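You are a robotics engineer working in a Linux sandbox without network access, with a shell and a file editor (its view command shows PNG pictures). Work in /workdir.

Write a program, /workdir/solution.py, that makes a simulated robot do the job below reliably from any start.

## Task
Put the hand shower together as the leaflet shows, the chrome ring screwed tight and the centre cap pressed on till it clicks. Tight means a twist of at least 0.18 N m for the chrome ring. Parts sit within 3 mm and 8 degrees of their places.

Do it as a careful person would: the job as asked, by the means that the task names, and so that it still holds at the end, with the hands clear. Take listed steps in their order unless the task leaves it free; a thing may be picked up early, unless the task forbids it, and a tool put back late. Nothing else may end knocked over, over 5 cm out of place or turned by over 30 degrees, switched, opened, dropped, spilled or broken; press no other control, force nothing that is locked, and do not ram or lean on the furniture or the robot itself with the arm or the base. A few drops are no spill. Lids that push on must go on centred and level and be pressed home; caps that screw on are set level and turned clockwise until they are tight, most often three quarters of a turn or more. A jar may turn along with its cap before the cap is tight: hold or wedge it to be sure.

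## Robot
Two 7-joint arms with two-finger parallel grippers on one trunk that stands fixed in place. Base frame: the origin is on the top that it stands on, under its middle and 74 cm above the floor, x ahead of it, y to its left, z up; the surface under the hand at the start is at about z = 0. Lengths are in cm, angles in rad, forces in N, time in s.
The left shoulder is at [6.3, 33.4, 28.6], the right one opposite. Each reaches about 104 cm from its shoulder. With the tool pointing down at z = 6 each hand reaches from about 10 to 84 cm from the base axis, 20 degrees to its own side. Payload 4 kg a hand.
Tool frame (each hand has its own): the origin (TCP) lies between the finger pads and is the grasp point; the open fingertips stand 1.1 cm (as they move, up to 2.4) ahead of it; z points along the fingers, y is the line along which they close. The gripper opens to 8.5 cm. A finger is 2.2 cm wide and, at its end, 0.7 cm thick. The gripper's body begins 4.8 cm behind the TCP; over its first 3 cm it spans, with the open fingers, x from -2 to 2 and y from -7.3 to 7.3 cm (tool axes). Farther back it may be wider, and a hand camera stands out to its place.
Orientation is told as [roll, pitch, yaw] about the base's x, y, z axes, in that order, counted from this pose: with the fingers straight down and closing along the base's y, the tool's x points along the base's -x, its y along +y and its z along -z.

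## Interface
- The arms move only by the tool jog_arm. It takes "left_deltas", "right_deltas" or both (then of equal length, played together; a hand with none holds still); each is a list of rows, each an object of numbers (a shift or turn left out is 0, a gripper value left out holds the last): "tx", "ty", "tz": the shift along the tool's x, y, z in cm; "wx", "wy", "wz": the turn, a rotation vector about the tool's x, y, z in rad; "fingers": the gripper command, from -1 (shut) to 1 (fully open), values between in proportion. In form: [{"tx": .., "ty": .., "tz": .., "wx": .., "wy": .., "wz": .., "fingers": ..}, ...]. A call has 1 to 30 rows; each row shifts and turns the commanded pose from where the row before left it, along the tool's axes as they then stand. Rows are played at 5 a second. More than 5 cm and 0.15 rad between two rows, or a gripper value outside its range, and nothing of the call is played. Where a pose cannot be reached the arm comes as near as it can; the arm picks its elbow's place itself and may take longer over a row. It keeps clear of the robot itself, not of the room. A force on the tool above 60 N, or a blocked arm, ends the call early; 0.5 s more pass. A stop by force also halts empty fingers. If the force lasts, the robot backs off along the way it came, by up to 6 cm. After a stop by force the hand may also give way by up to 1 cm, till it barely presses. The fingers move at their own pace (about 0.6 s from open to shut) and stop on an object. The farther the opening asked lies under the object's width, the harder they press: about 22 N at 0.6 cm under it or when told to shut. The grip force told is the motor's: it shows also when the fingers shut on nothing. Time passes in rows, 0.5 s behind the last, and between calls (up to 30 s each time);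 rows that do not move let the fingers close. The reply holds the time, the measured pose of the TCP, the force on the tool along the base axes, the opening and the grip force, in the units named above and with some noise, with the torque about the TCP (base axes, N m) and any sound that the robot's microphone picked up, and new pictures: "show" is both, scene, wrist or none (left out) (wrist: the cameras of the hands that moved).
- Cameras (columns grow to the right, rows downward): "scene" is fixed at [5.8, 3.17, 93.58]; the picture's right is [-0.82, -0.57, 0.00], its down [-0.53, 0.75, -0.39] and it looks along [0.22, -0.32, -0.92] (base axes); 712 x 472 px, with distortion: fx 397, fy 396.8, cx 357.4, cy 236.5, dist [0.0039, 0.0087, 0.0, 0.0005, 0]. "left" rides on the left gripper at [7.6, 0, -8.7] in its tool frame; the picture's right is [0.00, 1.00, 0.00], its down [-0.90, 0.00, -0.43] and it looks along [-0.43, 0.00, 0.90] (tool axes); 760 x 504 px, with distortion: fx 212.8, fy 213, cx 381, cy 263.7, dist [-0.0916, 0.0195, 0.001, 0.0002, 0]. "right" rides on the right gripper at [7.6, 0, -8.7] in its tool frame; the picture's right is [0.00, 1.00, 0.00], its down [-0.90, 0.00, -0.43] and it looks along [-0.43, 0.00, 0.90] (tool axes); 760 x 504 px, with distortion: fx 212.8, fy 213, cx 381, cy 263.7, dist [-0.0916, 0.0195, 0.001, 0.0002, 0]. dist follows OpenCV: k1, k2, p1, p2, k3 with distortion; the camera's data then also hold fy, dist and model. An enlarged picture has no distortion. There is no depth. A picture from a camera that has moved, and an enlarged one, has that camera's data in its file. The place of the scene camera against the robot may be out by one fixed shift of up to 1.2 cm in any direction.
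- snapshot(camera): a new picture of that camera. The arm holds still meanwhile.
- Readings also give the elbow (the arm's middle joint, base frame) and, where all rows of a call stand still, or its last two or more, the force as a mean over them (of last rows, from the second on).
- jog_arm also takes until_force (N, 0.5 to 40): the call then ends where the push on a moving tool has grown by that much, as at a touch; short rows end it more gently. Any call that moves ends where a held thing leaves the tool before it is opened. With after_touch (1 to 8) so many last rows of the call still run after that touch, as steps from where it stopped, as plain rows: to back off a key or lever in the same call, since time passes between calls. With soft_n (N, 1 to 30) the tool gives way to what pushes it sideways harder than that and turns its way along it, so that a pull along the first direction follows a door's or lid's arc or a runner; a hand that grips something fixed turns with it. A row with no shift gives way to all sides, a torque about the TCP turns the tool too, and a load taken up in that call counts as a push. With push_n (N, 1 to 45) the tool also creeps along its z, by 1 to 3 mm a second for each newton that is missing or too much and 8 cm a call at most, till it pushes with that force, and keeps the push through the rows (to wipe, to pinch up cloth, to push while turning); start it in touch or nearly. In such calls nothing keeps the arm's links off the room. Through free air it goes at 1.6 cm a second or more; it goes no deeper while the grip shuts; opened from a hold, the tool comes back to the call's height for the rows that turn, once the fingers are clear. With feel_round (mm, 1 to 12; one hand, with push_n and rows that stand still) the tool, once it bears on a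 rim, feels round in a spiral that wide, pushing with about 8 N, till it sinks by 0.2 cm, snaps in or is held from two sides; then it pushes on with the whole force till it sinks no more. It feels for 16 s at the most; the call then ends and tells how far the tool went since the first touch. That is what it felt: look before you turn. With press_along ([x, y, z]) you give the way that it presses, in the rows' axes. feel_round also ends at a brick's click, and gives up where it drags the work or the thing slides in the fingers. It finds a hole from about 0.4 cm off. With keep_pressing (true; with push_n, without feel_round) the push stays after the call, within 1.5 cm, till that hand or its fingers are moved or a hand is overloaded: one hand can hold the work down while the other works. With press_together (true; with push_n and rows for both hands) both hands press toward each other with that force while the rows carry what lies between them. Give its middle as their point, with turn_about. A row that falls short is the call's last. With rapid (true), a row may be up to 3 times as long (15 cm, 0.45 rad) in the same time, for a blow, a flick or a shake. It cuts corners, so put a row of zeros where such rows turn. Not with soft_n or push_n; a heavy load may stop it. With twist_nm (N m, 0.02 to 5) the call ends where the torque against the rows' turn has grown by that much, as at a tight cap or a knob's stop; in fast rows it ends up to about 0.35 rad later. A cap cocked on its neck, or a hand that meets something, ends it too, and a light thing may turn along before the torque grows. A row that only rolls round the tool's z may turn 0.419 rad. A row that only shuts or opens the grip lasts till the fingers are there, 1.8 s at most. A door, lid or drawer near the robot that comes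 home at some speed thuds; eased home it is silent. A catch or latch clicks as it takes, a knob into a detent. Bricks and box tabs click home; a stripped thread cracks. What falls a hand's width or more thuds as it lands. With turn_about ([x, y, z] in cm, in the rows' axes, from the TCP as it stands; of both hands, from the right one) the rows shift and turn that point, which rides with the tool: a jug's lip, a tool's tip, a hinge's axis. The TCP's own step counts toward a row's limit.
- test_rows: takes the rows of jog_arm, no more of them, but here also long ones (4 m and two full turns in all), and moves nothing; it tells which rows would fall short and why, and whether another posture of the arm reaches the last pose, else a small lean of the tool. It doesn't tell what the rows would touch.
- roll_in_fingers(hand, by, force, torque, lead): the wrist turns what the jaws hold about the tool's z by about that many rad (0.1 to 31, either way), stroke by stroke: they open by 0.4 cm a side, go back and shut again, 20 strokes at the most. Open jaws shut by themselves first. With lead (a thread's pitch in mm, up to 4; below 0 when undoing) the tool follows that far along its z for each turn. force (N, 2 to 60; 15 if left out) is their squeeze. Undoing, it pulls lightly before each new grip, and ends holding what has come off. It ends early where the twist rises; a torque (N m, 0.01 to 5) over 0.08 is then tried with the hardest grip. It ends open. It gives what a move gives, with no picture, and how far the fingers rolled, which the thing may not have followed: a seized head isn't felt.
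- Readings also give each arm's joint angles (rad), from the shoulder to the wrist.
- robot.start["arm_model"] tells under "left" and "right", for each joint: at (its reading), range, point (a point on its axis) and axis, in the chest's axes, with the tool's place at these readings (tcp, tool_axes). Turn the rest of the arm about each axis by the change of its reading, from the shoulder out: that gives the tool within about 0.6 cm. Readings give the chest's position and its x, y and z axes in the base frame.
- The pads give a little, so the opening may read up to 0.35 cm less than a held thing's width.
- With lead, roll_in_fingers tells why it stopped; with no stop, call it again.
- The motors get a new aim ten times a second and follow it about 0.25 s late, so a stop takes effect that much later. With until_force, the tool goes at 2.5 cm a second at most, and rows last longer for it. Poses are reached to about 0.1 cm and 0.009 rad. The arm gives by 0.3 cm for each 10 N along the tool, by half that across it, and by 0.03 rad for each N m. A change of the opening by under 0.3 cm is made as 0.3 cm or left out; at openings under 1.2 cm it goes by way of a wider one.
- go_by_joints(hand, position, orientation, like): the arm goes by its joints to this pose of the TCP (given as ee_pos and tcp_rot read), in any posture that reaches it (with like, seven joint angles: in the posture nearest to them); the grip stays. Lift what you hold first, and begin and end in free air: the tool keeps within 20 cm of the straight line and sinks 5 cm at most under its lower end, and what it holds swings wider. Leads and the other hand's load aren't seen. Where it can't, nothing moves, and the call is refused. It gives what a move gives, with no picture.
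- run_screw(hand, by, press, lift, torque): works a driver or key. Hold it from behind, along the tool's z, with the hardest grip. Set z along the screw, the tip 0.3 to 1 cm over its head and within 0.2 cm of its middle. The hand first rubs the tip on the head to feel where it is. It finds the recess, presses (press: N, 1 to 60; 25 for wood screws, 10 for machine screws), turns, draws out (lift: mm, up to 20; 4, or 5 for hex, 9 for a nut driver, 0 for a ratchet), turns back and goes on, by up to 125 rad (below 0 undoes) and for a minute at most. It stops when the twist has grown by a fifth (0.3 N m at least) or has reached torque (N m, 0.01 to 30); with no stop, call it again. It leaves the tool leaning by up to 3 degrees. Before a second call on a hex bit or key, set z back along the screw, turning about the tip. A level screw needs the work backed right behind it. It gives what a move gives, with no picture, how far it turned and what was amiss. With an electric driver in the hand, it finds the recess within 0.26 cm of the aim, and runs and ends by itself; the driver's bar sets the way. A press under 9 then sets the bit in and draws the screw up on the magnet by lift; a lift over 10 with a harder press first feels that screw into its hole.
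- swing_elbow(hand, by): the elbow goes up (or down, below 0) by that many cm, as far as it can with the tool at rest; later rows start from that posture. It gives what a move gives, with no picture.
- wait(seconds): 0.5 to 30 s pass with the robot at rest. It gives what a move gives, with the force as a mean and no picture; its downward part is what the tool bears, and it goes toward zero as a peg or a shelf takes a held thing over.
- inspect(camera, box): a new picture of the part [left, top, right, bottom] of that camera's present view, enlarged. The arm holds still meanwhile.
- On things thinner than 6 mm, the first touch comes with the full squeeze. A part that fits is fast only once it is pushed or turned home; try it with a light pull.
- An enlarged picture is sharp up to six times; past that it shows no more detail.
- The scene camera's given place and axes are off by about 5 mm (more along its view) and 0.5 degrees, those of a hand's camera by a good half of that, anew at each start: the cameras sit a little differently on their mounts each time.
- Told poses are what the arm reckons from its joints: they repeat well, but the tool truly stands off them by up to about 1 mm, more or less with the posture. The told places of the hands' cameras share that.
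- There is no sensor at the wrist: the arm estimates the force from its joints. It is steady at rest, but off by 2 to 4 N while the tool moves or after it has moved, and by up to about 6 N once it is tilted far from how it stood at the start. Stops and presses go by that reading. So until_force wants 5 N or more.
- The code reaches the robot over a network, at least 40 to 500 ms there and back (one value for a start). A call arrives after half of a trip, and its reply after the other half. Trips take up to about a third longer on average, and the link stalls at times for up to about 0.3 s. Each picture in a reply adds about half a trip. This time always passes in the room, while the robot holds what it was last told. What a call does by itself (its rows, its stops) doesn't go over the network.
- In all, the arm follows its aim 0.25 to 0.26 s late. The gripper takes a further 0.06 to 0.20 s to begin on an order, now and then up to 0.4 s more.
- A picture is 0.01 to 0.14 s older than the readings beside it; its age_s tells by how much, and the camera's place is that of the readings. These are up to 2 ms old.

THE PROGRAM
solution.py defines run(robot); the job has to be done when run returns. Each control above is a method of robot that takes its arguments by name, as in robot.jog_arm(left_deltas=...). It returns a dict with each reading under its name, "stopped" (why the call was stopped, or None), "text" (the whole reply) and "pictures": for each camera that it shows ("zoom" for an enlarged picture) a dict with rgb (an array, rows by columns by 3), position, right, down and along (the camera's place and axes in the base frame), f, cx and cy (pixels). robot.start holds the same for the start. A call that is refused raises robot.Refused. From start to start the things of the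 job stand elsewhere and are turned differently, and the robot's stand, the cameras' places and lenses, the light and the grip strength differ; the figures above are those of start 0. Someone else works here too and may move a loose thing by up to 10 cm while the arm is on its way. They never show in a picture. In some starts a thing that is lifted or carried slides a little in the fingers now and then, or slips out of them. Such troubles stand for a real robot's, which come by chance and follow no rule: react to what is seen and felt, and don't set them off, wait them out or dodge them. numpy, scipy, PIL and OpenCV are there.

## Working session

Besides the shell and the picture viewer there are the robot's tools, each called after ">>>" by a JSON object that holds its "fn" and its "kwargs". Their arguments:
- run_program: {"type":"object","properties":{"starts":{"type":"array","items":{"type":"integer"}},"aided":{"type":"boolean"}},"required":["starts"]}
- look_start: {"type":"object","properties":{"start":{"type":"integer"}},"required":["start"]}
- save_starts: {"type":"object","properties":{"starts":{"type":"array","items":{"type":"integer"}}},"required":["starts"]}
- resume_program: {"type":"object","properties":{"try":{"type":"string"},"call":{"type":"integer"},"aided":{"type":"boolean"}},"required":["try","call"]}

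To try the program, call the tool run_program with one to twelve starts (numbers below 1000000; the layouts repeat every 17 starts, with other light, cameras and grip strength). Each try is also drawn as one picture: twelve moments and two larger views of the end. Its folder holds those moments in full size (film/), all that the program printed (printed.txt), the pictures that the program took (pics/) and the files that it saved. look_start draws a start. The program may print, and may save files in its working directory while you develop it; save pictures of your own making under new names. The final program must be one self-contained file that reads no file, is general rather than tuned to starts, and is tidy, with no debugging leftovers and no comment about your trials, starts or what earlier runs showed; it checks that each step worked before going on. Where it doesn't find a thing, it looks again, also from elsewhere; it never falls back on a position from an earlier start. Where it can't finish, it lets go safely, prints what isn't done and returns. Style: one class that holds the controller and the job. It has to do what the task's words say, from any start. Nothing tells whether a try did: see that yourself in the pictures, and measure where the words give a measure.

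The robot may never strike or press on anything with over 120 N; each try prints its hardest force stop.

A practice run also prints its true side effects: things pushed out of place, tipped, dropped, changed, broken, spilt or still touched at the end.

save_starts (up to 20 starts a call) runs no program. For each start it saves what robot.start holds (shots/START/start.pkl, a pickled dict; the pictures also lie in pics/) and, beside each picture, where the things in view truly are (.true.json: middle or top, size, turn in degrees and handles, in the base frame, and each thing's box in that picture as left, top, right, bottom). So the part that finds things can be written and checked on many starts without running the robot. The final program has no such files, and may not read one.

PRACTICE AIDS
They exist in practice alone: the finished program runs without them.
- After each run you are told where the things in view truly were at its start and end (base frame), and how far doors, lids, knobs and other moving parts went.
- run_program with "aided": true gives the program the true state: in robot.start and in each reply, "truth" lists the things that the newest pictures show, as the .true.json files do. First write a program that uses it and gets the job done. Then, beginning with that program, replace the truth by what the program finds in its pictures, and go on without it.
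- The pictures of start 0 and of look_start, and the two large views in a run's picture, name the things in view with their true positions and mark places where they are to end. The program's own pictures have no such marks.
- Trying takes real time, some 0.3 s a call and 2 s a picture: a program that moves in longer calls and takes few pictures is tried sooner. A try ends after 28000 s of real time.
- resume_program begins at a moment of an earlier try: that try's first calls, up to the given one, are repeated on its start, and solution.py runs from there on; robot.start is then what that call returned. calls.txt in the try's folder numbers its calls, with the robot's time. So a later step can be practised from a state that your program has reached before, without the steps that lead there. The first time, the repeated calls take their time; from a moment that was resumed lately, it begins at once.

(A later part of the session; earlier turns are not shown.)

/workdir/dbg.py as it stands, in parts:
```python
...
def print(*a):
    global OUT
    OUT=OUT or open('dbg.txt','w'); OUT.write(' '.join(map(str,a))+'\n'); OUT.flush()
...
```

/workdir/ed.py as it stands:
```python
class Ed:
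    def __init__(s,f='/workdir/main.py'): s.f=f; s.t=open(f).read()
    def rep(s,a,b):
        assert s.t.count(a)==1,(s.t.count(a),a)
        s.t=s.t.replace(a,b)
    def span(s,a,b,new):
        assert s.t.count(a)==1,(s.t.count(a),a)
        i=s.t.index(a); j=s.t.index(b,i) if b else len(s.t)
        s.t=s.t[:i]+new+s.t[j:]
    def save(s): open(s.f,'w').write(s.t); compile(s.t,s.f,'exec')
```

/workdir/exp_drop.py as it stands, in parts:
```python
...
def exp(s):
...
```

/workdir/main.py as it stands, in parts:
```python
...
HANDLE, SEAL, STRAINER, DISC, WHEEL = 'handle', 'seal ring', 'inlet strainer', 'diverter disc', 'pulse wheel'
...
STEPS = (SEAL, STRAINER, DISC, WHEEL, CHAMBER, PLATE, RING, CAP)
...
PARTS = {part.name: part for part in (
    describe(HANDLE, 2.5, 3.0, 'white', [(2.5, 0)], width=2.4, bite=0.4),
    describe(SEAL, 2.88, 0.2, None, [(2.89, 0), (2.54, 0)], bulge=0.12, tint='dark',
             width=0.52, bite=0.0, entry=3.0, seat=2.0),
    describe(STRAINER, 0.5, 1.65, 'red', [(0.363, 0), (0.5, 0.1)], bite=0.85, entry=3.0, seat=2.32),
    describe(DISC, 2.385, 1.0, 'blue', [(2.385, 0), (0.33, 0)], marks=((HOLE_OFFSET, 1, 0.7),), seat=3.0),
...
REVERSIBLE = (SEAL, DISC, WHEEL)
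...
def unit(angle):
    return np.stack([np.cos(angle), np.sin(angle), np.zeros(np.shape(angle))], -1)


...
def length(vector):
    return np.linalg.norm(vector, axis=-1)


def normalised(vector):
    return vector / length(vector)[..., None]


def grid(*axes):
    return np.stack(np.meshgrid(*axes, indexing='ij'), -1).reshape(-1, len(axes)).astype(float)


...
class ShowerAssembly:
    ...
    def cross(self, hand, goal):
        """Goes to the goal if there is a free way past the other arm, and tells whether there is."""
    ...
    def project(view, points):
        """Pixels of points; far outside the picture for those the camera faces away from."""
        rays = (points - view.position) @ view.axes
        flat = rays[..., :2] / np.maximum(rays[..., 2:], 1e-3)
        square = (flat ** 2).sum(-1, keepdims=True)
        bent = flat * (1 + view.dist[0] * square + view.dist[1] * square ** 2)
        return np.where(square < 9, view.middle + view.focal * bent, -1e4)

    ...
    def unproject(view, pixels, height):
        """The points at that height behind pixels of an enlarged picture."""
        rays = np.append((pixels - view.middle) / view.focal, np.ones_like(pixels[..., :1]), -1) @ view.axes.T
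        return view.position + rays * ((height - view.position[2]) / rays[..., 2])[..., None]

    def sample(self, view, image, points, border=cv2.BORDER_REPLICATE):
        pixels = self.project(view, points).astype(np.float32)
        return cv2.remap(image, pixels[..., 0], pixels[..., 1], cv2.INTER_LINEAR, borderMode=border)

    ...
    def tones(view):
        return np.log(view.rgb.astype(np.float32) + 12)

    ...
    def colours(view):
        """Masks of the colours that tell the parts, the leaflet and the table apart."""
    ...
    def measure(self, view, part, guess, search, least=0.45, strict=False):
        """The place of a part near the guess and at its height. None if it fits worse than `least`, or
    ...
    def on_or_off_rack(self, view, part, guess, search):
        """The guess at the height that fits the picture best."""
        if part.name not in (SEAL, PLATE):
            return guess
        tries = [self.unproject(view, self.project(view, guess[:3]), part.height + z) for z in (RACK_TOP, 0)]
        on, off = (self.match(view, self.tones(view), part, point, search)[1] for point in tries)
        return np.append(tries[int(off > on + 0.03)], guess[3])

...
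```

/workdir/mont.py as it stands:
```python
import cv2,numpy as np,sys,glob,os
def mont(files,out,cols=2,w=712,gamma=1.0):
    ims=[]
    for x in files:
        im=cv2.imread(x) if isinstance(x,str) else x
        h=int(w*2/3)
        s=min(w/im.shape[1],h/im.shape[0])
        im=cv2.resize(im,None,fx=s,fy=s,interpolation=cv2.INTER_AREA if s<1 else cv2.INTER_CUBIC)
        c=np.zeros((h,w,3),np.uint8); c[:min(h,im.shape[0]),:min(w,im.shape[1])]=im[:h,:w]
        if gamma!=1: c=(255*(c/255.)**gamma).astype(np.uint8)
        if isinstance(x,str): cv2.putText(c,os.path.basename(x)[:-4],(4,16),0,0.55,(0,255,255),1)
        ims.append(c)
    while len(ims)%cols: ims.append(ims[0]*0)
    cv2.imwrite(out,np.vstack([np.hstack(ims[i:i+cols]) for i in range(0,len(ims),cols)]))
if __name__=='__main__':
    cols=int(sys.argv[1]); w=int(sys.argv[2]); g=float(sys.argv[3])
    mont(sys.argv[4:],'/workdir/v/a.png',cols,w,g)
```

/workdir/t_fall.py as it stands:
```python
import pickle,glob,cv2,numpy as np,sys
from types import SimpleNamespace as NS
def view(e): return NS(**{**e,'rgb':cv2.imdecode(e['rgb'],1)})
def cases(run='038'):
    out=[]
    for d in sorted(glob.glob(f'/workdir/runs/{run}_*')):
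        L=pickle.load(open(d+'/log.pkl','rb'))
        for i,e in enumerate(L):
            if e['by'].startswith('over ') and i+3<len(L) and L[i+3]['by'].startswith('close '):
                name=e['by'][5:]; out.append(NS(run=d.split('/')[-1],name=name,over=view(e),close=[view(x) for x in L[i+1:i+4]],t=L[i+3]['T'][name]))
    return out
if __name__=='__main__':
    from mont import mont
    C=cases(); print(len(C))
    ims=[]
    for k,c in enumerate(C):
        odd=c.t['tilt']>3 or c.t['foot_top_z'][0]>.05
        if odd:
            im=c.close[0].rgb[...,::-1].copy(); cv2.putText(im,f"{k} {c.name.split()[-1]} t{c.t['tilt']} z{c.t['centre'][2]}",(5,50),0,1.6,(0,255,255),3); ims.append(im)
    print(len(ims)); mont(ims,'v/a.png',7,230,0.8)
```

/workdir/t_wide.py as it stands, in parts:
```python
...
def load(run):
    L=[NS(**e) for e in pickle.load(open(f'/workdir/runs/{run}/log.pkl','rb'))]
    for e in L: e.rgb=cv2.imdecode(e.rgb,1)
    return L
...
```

```bash
cd /workdir && cp main.py main_v4.py && python3 - <<'E'
from ed import Ed
e=Ed()
e.span('''    def silhouette(self, view, part, poses):''','''    def hidden_by_leaflet''','''    def lies_flat(self, views, part, guess, search):
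        """The place of a part if all the views show it top up, level, and at the height of the guess."""
        seen = [self.measure(view, part, guess, search, 0.5, True) for view in views]
        if any(place is None for place in seen) or np.ptp(seen, axis=0)[:2].max() > 0.25:
            return None
        return np.append(np.mean(seen, 0)[:3], seen[-1][3])

    def silhouette(self, view, part, poses):
        """For each pose of a part (centre, axis): pixels on the edges that the view would show, and
        the way out of the part across each, as long as that piece of edge."""
        circle, front = np.arange(24) * np.pi / 12, np.linspace(-1.3, 1.3, 11)
        rims = [rim for rim in (*part.rims, (part.hollow, 0)) if rim[0] and rim[1] < 0.5]
        outline = part.radius - 0.2 * bool(part.vanes)
        edges = [grid([radius], circle, [0.5 - depth / part.height], [0]) for radius, depth in rims]
        edges += [grid([outline], front + np.pi, [0.5], [0])] * bool(part.vanes)
        edges += [grid([outline], front, [-0.5], [0]), grid([outline], [-1.57, 1.57], front[::2] / 4, [1])]
        radius, angle, level, upright = np.vstack(edges).T[..., None]
        centre, sight = poses[:, None, :3], view.position - poses[:, None, :3]
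        axis = poses[:, None, 3:] * np.sign((sight * poses[:, None, 3:]).sum(-1, keepdims=True))
        aside = normalised(np.cross(axis, sight))
        out = np.cos(angle) * np.cross(aside, axis) + np.sin(angle) * aside
        points = centre + radius * out + level * part.height * axis
        along = np.where(upright, 0.55 * part.height * axis, radius * np.cross(axis, out))
        pixels = self.project(view, points)
        across = (self.project(view, points + 0.02 * along) - pixels) @ [1j, -1]
        outward = (pixels - self.project(view, centre)) @ [1, 1j] * np.sign(radius[:, 0] - 0.9 * outline)
        return pixels, across * np.sign((across * outward.conj()).real)

    def pose_in_space(self, views, part, guess, eye):
        """How well a part that lies anyhow, on the line from the eye to the guess, fits the views, its centre
        and its axis. Random poses are bred against less and less blurred maps of the edges and of its tint."""
        cell, maps = 0.035, []
        for view in views:
            shrink = min(length(guess - view.position) / view.focal[0] / cell, 1)
            tint = np.float32(self.colours(view).get(part.tint, view.rgb[..., 0] * 0))
            if part.vanes:
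                tint = cv2.morphologyEx(tint, cv2.MORPH_CLOSE, np.ones((int(0.6 / cell / shrink),) * 2))
            image = cv2.resize(np.dstack([self.tones(view), tint]), None, None, shrink, shrink, cv2.INTER_AREA)
            down, right = np.gradient(cv2.GaussianBlur(image, None, 1.0), axis=(0, 1))
            field = ((right + 1j * down) ** 2)[..., :3].sum(2)
            field = np.dstack([field.real, field.imag]) / (abs(field)[..., None] + 0.0005)
            field -= cv2.GaussianBlur(field, None, 1.2 / cell)  # takes out the grain of the wood
            maps.append((shrink, np.float32(np.dstack([field, right[..., 3], down[..., 3]]))))
        known = np.array([self.outline(name)[0] for name in self.place])
        poses = self.random.normal(size=(14000, 6)) * [0.5 + 0.3 * part.radius, 0.5 + 0.3 * part.radius, 0, 1, 1, 1]
        poses[:, :3] += guess + (8 * self.random.random((14000, 1)) ** 2 - guess[2]) * normalised(eye - guess)
        for blur in np.geomspace(0.26 * np.sqrt(part.radius), 0.03, 13) / cell:
            poses[:, 3:] = normalised(poses[:, 3:])
            taken = (length(poses[:, None, :2] - known[:, :2]) < 0.5) & (poses[:, 2:3] < known[:, 3] - 0.2)
            score = -1.0 * (taken.any(1) & (abs(poses[:, 5]) > 0.95) | (poses[:, 2] < -0.2))
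            for view, (shrink, image) in zip(views, maps):
                pixels, across = self.silhouette(view, part, poses)
                found = cv2.remap(cv2.GaussianBlur(image, None, blur), np.float32((pixels + 0.5) * shrink - 0.5),
                                  None, cv2.INTER_LINEAR)
                way = np.exp(-1j * np.angle(across))
                edge = (found[..., :2] @ [1, 1j] * way ** 2).real * np.hypot(1, blur / 2)
                tint = -(found[..., 2:] @ [1, 1j] * way).real * np.hypot(1, blur) * 2.5
                score += np.average(np.minimum(edge, 1) + tint, 1, abs(across) + 1e-9) / len(views)
            best = poses[np.argsort(-score)[:150]]
            change = self.random.standard_t(2, (1500, 6)) * 0.6 * blur * cell / np.repeat([1, part.radius], 3)
            poses = np.vstack([best, np.tile(best, (10, 1)) + change])
        return score.max(), best[0, :3], best[0, 3:]

    def top_end(self, views, part, centre, axis):
        """The axis, pointed out of the part's top. The view that best faces an end tells which end that is."""
        if part.name in REVERSIBLE:
            return axis * np.copysign(1, axis[2])
        view = max(views, key=lambda view: abs(normalised(view.position - centre) @ axis))
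        axis = axis * np.sign((view.position - centre) @ axis)
        frame = Rotation.align_vectors([axis], [[0, 0, 1]])[0].as_matrix()
        facing = SimpleNamespace(**{**vars(view), 'position': (view.position - centre) @ frame,
                                    'axes': frame.T @ view.axes})
        top = self.measure(facing, part, np.array([0, 0, part.height / 2, 0]), 0.4, 0.55, True)
        return -axis if top is None else axis

''')
e.rep("underside, middle, 0.04)[1] > 0.6","underside, middle, 0.15)[1] > 0.6")
e.save()
E
cat > t_space.py <<'E'
import sys,time,pickle,numpy as np,cv2
import main
from main import *
from t_fall import cases
np.set_printoptions(precision=2,suppress=True,linewidth=200)
class S(ShowerAssembly):
    def __init__(s,c,name):
        s.random=np.random.default_rng(SEED); s.top=PARTS[HANDLE]; s.place={k:v for k,v in c.over.known.items() if k!=name}
        s.leaflet,s.wall=c.over.room[:2]
SEED=0
def start(s,c,part):
    g=s.unproject(c.over,s.project(c.over,np.array(c.t['centre'],float)),part.height)
    g[:2]+=s.random.normal(size=2)*0.25*part.radius
    return g
def pos(k):
    c=C[k]; s=S(c,c.name); part=PARTS[c.name]; g=start(s,c,part); t=time.time()
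    sc,p,ax=s.pose_in_space(c.close,part,g,c.over.position); t=time.time()-t
    ax=s.top_end(c.close,part,p,ax)
    tilt=np.degrees(np.arccos(ax[2])); tt=c.t['tilt']; e=p-c.t['centre']
    if c.name in REVERSIBLE: tt=min(tt,180-tt)
    bad=length(e)>.35 or abs(tilt-tt)>10
    fl=s.lies_flat(c.close,part,s.on_or_off_rack(c.close[0],part,np.append(g,0),2),2)
    return f"{k} {c.name.split()[0]} t{c.t['tilt']} f{c.t['foot_top_z'][0]} e{length(e):.2f} {tilt-tt:.0f} sc {sc:.2f} {'' if fl is None else 'FLAT'} {'BAD' if bad else ''}"
def neg(a):
    k,name=a; c=C[k]; s=S(c,name); part=PARTS[name]
    s.place[c.name]=np.array([*c.t['centre'][:2],c.t['foot_top_z'][1],0])
    sc,p,ax=s.pose_in_space(c.close,part,start(s,c,part),c.over.position)
    t=c.close[-1].T[name]
    return name,(0 if length(p-t['centre'])<1 else round(float(sc),2),k,c.name.split()[0],round(float(length(p-c.t['centre'])),1))
if __name__=='__main__':
    import multiprocessing as mp,os
    cv2.setNumThreads(1); SEED=int(os.environ.get('SEED',0))
    C=cases()
    with mp.Pool(2) as P:
        if sys.argv[1]=='pos':
            for i,l in enumerate(P.map(pos,sorted([k for k in range(len(C)) if len(sys.argv)<3 or C[k].name.split()[0] in sys.argv[2:]],key=lambda k:C[k].name))): print('%-50s'%l,end='\n' if i%3==2 else '')
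        else:
            R=P.map(neg,[(k,n) for n in STEPS for k in range(STEPS.index(n)%3,len(C),3) if C[k].name!=n])
            for n in STEPS: print(n,sorted([r for m,r in R if m==n])[::-1][:6])
E
time python3 t_space.py pos
```

```text
2 centre t86 f-0.4 e0.38 -8 sc 0.91 FLAT BAD      19 centre t0 f3.0 e0.10 1 sc 0.95                 26 centre t0 f0.0 e0.22 1 sc 1.04 FLAT            
37 centre t180 f0.0 e0.09 -2 sc 0.98              47 centre t180 f0.0 e0.08 -6 sc 1.04              8 chrome t11 f0.2 e0.13 -3 sc 0.52                
20 chrome t0 f0.0 e0.06 2 sc 0.56 FLAT            25 chrome t27 f-0.4 e0.22 -2 sc 0.57              35 chrome t174 f-0.1 e0.09 1 sc 0.44              
48 chrome t0 f0.0 e0.15 1 sc 0.57 FLAT            3 diverter t0 f1.1 e0.12 1 sc 1.46                9 diverter t0 f0.0 e0.10 0 sc 1.32 FLAT           
22 diverter t0 f0.0 e0.07 3 sc 1.41 FLAT          31 diverter t180 f0.0 e0.11 1 sc 1.37 FLAT        38 diverter t180 f0.0 e0.15 2 sc 1.36 FLAT        
50 diverter t7 f-0.1 e0.06 0 sc 1.24 FLAT         4 inlet t90 f-0.2 e0.26 -3 sc 1.12                10 inlet t0 f3.0 e0.08 2 sc 1.07                  
27 inlet t90 f-0.1 e0.28 10 sc 1.07               32 inlet t90 f-0.2 e0.31 -0 sc 1.09               36 inlet t90 f-0.1 e0.09 -2 sc 0.98               
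46 inlet t90 f-0.2 e0.21 -4 sc 1.07               6 nozzle t0 f0.0 e0.20 0 sc 1.41 FLAT             13 nozzle t60 f2.5 e0.11 -0 sc 1.01               
15 nozzle t6 f0.0 e0.09 1 sc 1.41 FLAT            18 nozzle t0 f0.0 e0.19 2 sc 1.49 FLAT            30 nozzle t6 f0.0 e0.05 1 sc 1.47 FLAT            
34 nozzle t0 f0.0 e0.16 2 sc 1.52 FLAT            44 nozzle t18 f0.0 e0.09 -0 sc 1.56 FLAT          11 pulse t0 f0.0 e0.41 33 sc 0.45 FLAT BAD        
16 pulse t90 f-0.5 e0.16 -1 sc 0.56               23 pulse t0 f0.0 e1.19 89 sc 0.43 FLAT BAD        28 pulse t0 f0.0 e1.47 83 sc 0.50 FLAT BAD        
39 pulse t21 f0.2 e1.44 67 sc 0.44  BAD           45 pulse t0 f0.0 e1.03 83 sc 0.49 FLAT BAD        0 seal t41 f-0.8 e0.14 -3 sc 1.09                 
5 seal t12 f-0.1 e0.24 1 sc 1.37 FLAT             12 seal t46 f-0.8 e0.19 -4 sc 0.93                14 seal t35 f-0.6 e0.07 -2 sc 1.04                
17 seal t0 f0.0 e0.23 3 sc 1.42 FLAT              24 seal t19 f0.1 e0.13 -1 sc 1.19 FLAT            29 seal t44 f-0.1 e0.10 -1 sc 1.03                
33 seal t52 f-0.8 e0.06 -2 sc 0.72                41 seal t43 f-0.6 e0.23 -4 sc 0.99                43 seal t20 f-0.2 e0.19 -0 sc 1.28 FLAT           
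1 spray t180 f0.0 e0.16 -2 sc 1.01                7 spray t180 f0.0 e0.25 -1 sc 1.05                21 spray t0 f1.1 e0.11 1 sc 0.92                  
40 spray t180 f0.0 e0.07 -1 sc 1.10               42 spray t53 f3.0 e0.11 0 sc 0.85                 49 spray t0 f0.0 e0.06 1 sc 0.89 FLAT             
real	1m25.481s
user	2m23.780s
sys	0m9.220s
```

```bash
cd /workdir && cat > t_wm.py <<'E'
from t_space import *
from mont import mont
C=cases(); ims=[]
for k in (11,16,23,28,39,45):
    c=C[k]; s=S(c,c.name)
    for v in c.close[:2]:
        p=s.project(v,np.array(c.t['centre'],float)).astype(int); r=int(2.6*v.focal[0]/length(v.position-c.t['centre']))
        m=s.colours(v)['orange']
        a=v.rgb[max(p[1]-r,0):p[1]+r,max(p[0]-r,0):p[0]+r,::-1].copy(); b=np.uint8(255*m[max(p[1]-r,0):p[1]+r,max(p[0]-r,0):p[0]+r])
        ims+=[a,np.dstack([b]*3)]
mont(ims,'v/a.png',8,200,0.8)
E
python3 t_wm.py
```

```text
(no output)
```

View /workdir/v/a.png

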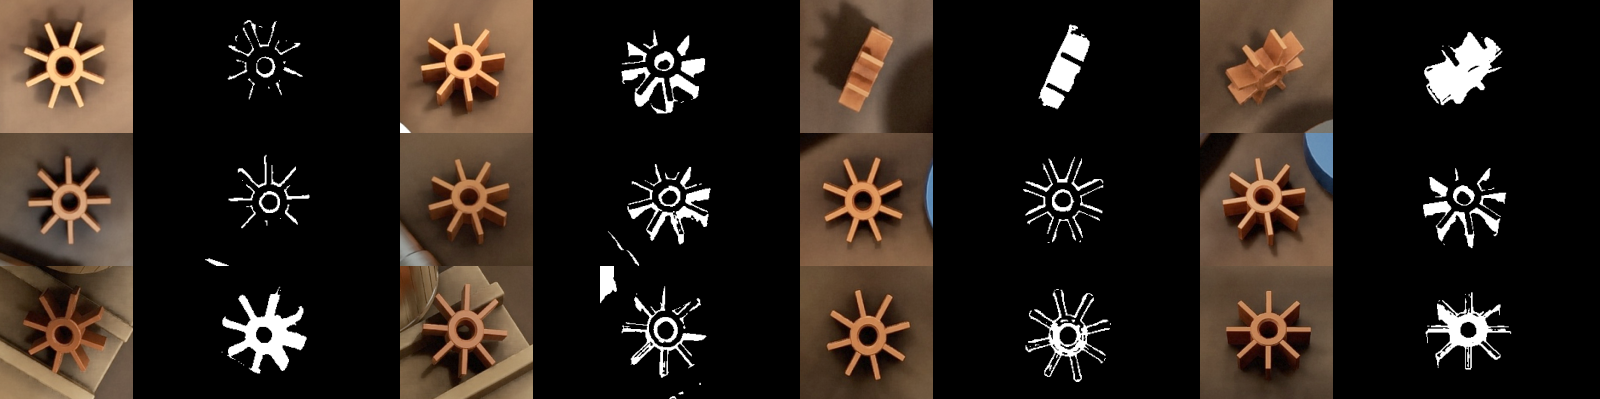

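```bash
cd /workdir && python3 - <<'E'
from ed import Ed
e=Ed()
e.rep("""'orange': (red > np.median(red) + 0.2) & (rgb[..., 0] > 50)}""","""'orange': rgb[..., 0] - rgb[..., 1] > 1.4 * np.median(rgb[..., 0] - rgb[..., 1]) + 12}""")
e.save()
E
python3 t_wm.py; python3 t_space.py pos pulse
```

```text
11 pulse t0 f0.0 e1.06 89 sc 0.44 FLAT BAD        16 pulse t90 f-0.5 e0.27 -3 sc 0.55               23 pulse t0 f0.0 e1.22 90 sc 0.42 FLAT BAD        
28 pulse t0 f0.0 e1.32 89 sc 0.53 FLAT BAD        39 pulse t21 f0.2 e1.56 68 sc 0.46  BAD           45 pulse t0 f0.0 e1.01 83 sc 0.48 FLAT BAD        
```

View /workdir/v/a.png

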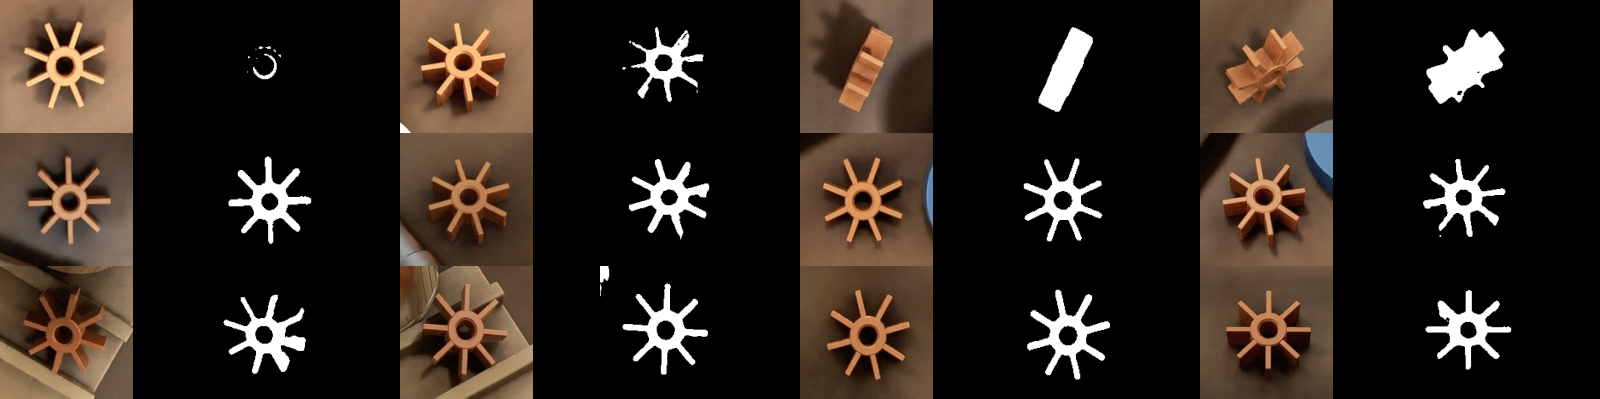

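```bash
cd /workdir && python3 - <<'E'
from ed import Ed
e=Ed()
e.rep("""'orange': rgb[..., 0] - rgb[..., 1] > 1.4 * np.median(rgb[..., 0] - rgb[..., 1]) + 12}""","""'orange': rgb @ [2, -1, -1] > 1.4 * np.median(rgb @ [2, -1, -1]) + 18}""")
e.span('''    def silhouette(self, view, part, poses):''','''        centre, sight = poses''','''    def silhouette(self, view, part, poses):
        """For each pose of a part (centre, axis): pixels on the edges that the view would show, and the way
        out of the part at each, as long as that piece of edge. Last, for each: 1 if the edge runs across that way,
        -1 if it runs along it."""
        circle, front = np.arange(24) * np.pi / 12, np.linspace(-1.3, 1.3, 11)
        rims = [rim for rim in (*part.rims, (part.hollow, 0)) if rim[0] and rim[1] < 0.5]
        edges = [grid([radius], circle, [0.5 - depth / part.height], [0], [1]) for radius, depth in rims]
        outline = max(part.vanes or [part.radius])
        edges += [grid(part.vanes, circle, [0.5], [0], [-1]), grid([outline], front, [-0.5], [0], [not part.vanes]),
                  grid([part.width / 2 if part.vanes else outline], [-1.57, 1.57], front[::2] / 4, [1], [1])]
        radius, angle, level, upright, run = np.vstack(edges).T[..., None]
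''')
e.rep("return pixels, across * np.sign((across * outward.conj()).real)","return pixels, across * np.sign((across * outward.conj()).real), run[:, 0]")
e.rep("pixels, across = self.silhouette","pixels, across, run = self.silhouette")
e.rep("np.minimum(edge, 1) + tint","np.minimum(run * edge, 1) + tint")
e.rep("""            if part.vanes:
                tint = cv2.morphologyEx(tint, cv2.MORPH_CLOSE, np.ones((int(0.6 / cell / shrink),) * 2))
""","")
e.save()
E
python3 t_space.py pos pulse; sed -i 's/np.sign(radius\[:, 0\] - 0.9 \* outline)/np.sign(radius[:, 0] - (0.5 if part.vanes else 0.9 * outline))/' main.py;  python3 t_space.py pos pulse; SEED=1 python3 t_space.py pos pulse
```

```text
11 pulse t0 f0.0 e0.19 9 sc 0.50 FLAT             16 pulse t90 f-0.5 e0.90 -28 sc 0.30  BAD         23 pulse t0 f0.0 e0.18 4 sc 0.55 FLAT             
28 pulse t0 f0.0 e0.26 7 sc 0.55 FLAT             39 pulse t21 f0.2 e0.18 1 sc 0.52                 45 pulse t0 f0.0 e0.17 5 sc 0.52 FLAT             
11 pulse t0 f0.0 e0.21 6 sc 0.63 FLAT             16 pulse t90 f-0.5 e0.10 -1 sc 0.41               23 pulse t0 f0.0 e0.24 4 sc 0.64 FLAT             
28 pulse t0 f0.0 e0.25 7 sc 0.65 FLAT             39 pulse t21 f0.2 e0.18 1 sc 0.60                 45 pulse t0 f0.0 e0.20 4 sc 0.62 FLAT             
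11 pulse t0 f0.0 e0.22 4 sc 0.63 FLAT             16 pulse t90 f-0.5 e0.11 -1 sc 0.41               23 pulse t0 f0.0 e0.20 6 sc 0.63 FLAT             
28 pulse t0 f0.0 e0.27 7 sc 0.63 FLAT             39 pulse t21 f0.2 e0.19 1 sc 0.60                 45 pulse t0 f0.0 e0.17 4 sc 0.63 FLAT             
```

```bash
cd /workdir && python3 - <<'E'
from ed import Ed
e=Ed()
e.rep("np.sign(radius[:, 0] - (0.5 if part.vanes else 0.9 * outline))","np.where(radius > radius.min(), 1, -1)[:, 0]")
e.save()
E
SEED=2 python3 t_space.py pos; python3 t_space.py neg
```

```text
2 centre t86 f-0.4 e0.21 -2 sc 0.95 FLAT          19 centre t0 f3.0 e0.08 1 sc 1.03                 26 centre t0 f0.0 e0.20 1 sc 1.21 FLAT            
37 centre t180 f0.0 e0.10 -7 sc 1.10              47 centre t180 f0.0 e0.09 -6 sc 1.18              8 chrome t11 f0.2 e0.11 -2 sc 0.52                
20 chrome t0 f0.0 e0.05 2 sc 0.56 FLAT            25 chrome t27 f-0.4 e0.21 -1 sc 0.58              35 chrome t174 f-0.1 e0.09 1 sc 0.44              
48 chrome t0 f0.0 e0.15 1 sc 0.57 FLAT            3 diverter t0 f1.1 e0.13 1 sc 1.46                9 diverter t0 f0.0 e0.09 1 sc 1.32 FLAT           
22 diverter t0 f0.0 e0.04 3 sc 1.41 FLAT          31 diverter t180 f0.0 e0.08 0 sc 1.37 FLAT        38 diverter t180 f0.0 e0.14 1 sc 1.36 FLAT        
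50 diverter t7 f-0.1 e0.06 0 sc 1.24 FLAT         4 inlet t90 f-0.2 e0.23 -4 sc 1.12                10 inlet t0 f3.0 e0.09 2 sc 1.07                  
27 inlet t90 f-0.1 e0.28 8 sc 1.08                32 inlet t90 f-0.2 e0.28 -1 sc 1.09               36 inlet t90 f-0.1 e0.09 -3 sc 0.99               
46 inlet t90 f-0.2 e0.26 -4 sc 1.07               6 nozzle t0 f0.0 e0.18 0 sc 1.41 FLAT             13 nozzle t60 f2.5 e4.71 84 sc 0.53  BAD          
15 nozzle t6 f0.0 e0.10 1 sc 1.41 FLAT            18 nozzle t0 f0.0 e0.18 2 sc 1.49 FLAT            30 nozzle t6 f0.0 e0.06 1 sc 1.47 FLAT            
34 nozzle t0 f0.0 e0.16 1 sc 1.51 FLAT            44 nozzle t18 f0.0 e0.08 -1 sc 1.56 FLAT          11 pulse t0 f0.0 e0.17 5 sc 0.63 FLAT             
16 pulse t90 f-0.5 e0.09 -0 sc 0.41               23 pulse t0 f0.0 e0.21 6 sc 0.63 FLAT             28 pulse t0 f0.0 e0.25 6 sc 0.64 FLAT             
39 pulse t21 f0.2 e0.18 1 sc 0.60                 45 pulse t0 f0.0 e0.16 4 sc 0.63 FLAT             0 seal t41 f-0.8 e0.16 -2 sc 1.09                 
5 seal t12 f-0.1 e0.25 1 sc 1.36 FLAT             12 seal t46 f-0.8 e0.19 -4 sc 0.93                14 seal t35 f-0.6 e0.08 -2 sc 1.05                
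17 seal t0 f0.0 e0.22 3 sc 1.42 FLAT              24 seal t19 f0.1 e0.15 -1 sc 1.19 FLAT            29 seal t44 f-0.1 e0.11 -2 sc 1.02                
33 seal t52 f-0.8 e0.07 -3 sc 0.72                41 seal t43 f-0.6 e0.20 -4 sc 0.99                43 seal t20 f-0.2 e0.18 -0 sc 1.27 FLAT           
1 spray t180 f0.0 e0.17 -2 sc 1.01                7 spray t180 f0.0 e0.24 -1 sc 1.05                21 spray t0 f1.1 e0.10 1 sc 0.92                  
40 spray t180 f0.0 e0.06 -1 sc 1.10               42 spray t53 f3.0 e0.13 0 sc 0.85                 49 spray t0 f0.0 e0.10 1 sc 0.89 FLAT             
seal ring [(0.65, 39, 'pulse', 5.7), (0.59, 48, 'chrome', 1.9), (0.57, 9, 'diverter', 0.2), (0.56, 18, 'nozzle', 0.4), (0.54, 30, 'nozzle', 0.4), (0.51, 21, 'spray', 0.9)]
inlet strainer [(0.68, 22, 'diverter', 1.3), (0.65, 31, 'diverter', 1.6), (0.63, 25, 'chrome', 3.1), (0.62, 34, 'nozzle', 4.9), (0.59, 37, 'centre', 0.4), (0.59, 28, 'pulse', 0.6)]
diverter disc [(0.88, 44, 'nozzle', 0.4), (0.87, 11, 'pulse', 5.6), (0.68, 17, 'seal', 0.1), (0.63, 5, 'seal', 0.6), (0.57, 41, 'seal', 0.4), (0.51, 14, 'seal', 0.5)]
pulse wheel [(0.24, 36, 'inlet', 0.6), (0.24, 21, 'spray', 6.7), (0.22, 42, 'spray', 4.8), (0.22, 24, 'seal', 3.7), (0.21, 30, 'nozzle', 0.6), (0.21, 15, 'nozzle', 2.9)]
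spray chamber [(0.61, 28, 'pulse', 4.5), (0.47, 34, 'nozzle', 0.2), (0.47, 22, 'diverter', 0.4), (0.46, 46, 'inlet', 3.5), (0.44, 31, 'diverter', 0.3), (0.41, 43, 'seal', 1.0)]
nozzle plate [(0.72, 38, 'diverter', 0.5), (0.65, 17, 'seal', 0.1), (0.64, 50, 'diverter', 0.1), (0.62, 35, 'chrome', 1.0), (0.61, 29, 'seal', 0.1), (0.61, 5, 'seal', 0.5)]
chrome ring [(0.47, 24, 'seal', 1.8), (0.44, 33, 'seal', 1.5), (0.41, 18, 'nozzle', 0.7), (0.41, 12, 'seal', 1.9), (0.41, 3, 'diverter', 3.2), (0.4, 39, 'pulse', 1.2)]
centre cap [(0.72, 49, 'spray', 1.9), (0.72, 22, 'diverter', 2.0), (0.69, 4, 'inlet', 0.6), (0.68, 25, 'chrome', 2.8), (0.64, 40, 'spray', 1.8), (0.59, 46, 'inlet', 0.4)]
```

```bash
cd /workdir && cat > t_seat.py <<'E'
from t_space import *
from t_fall import view
import glob
class Z(ShowerAssembly):
    def __init__(s): pass
s=Z(); from mont import mont
ims=[]
for d in sorted(glob.glob('runs/034_*')):
    L=pickle.load(open(d+'/log.pkl','rb')); out=[]
    heads=[e for e in L if e['by'].startswith('locate_head')]
    for e in heads[:2]:
        v=view(e); h=e['calls'][0][-1]
        if h is None: continue
        T=s.tones(v).mean(-1); ring=lambda z,a,b: s.sample(v,T,np.array([*h[:2],z])+np.linspace(a,b,4)[:,None,None]*unit(np.arange(48)*np.pi/24))
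        dk=s.sample(v,np.float32(s.colours(v)['dark']),np.array([*h[:2],2.2])+np.linspace(2.62,2.8,4)[:,None,None]*unit(np.arange(48)*np.pi/24)).mean()
        out.append('%.2f %.2f dark %.2f'%(np.median(ring(2.2,2.62,2.8)),np.median(ring(3,1.9,2.3)),dk)); ims.append(v.rgb[...,::-1])
    print(d[5:],' | '.join(out))
mont(ims[:16],'v/a.png',8,200,1)
E
python3 t_seat.py
```

```text
034_start34 4.32 4.90 dark 0.38 | 2.69 4.84 dark 1.00
034_start35 4.45 5.30 dark 0.92 | 3.29 5.29 dark 0.99
034_start36 4.83 5.38 dark 0.56 | 3.56 5.35 dark 0.89
034_start37 4.41 5.30 dark 0.90 | 3.13 5.35 dark 0.98
034_start38 
034_start39 4.33 5.01 dark 0.95 | 2.71 4.96 dark 1.00
034_start40 4.53 5.33 dark 0.87 | 3.01 5.23 dark 0.97
034_start41 4.56 5.39 dark 0.50 | 3.31 5.46 dark 0.97
034_start42 
034_start43 4.68 5.41 dark 0.69 | 3.45 5.43 dark 0.93
034_start44 4.51 5.33 dark 0.94 | 3.11 5.30 dark 0.96
034_start45 4.00 4.92 dark 0.94 | 2.69 4.89 dark 1.00
```

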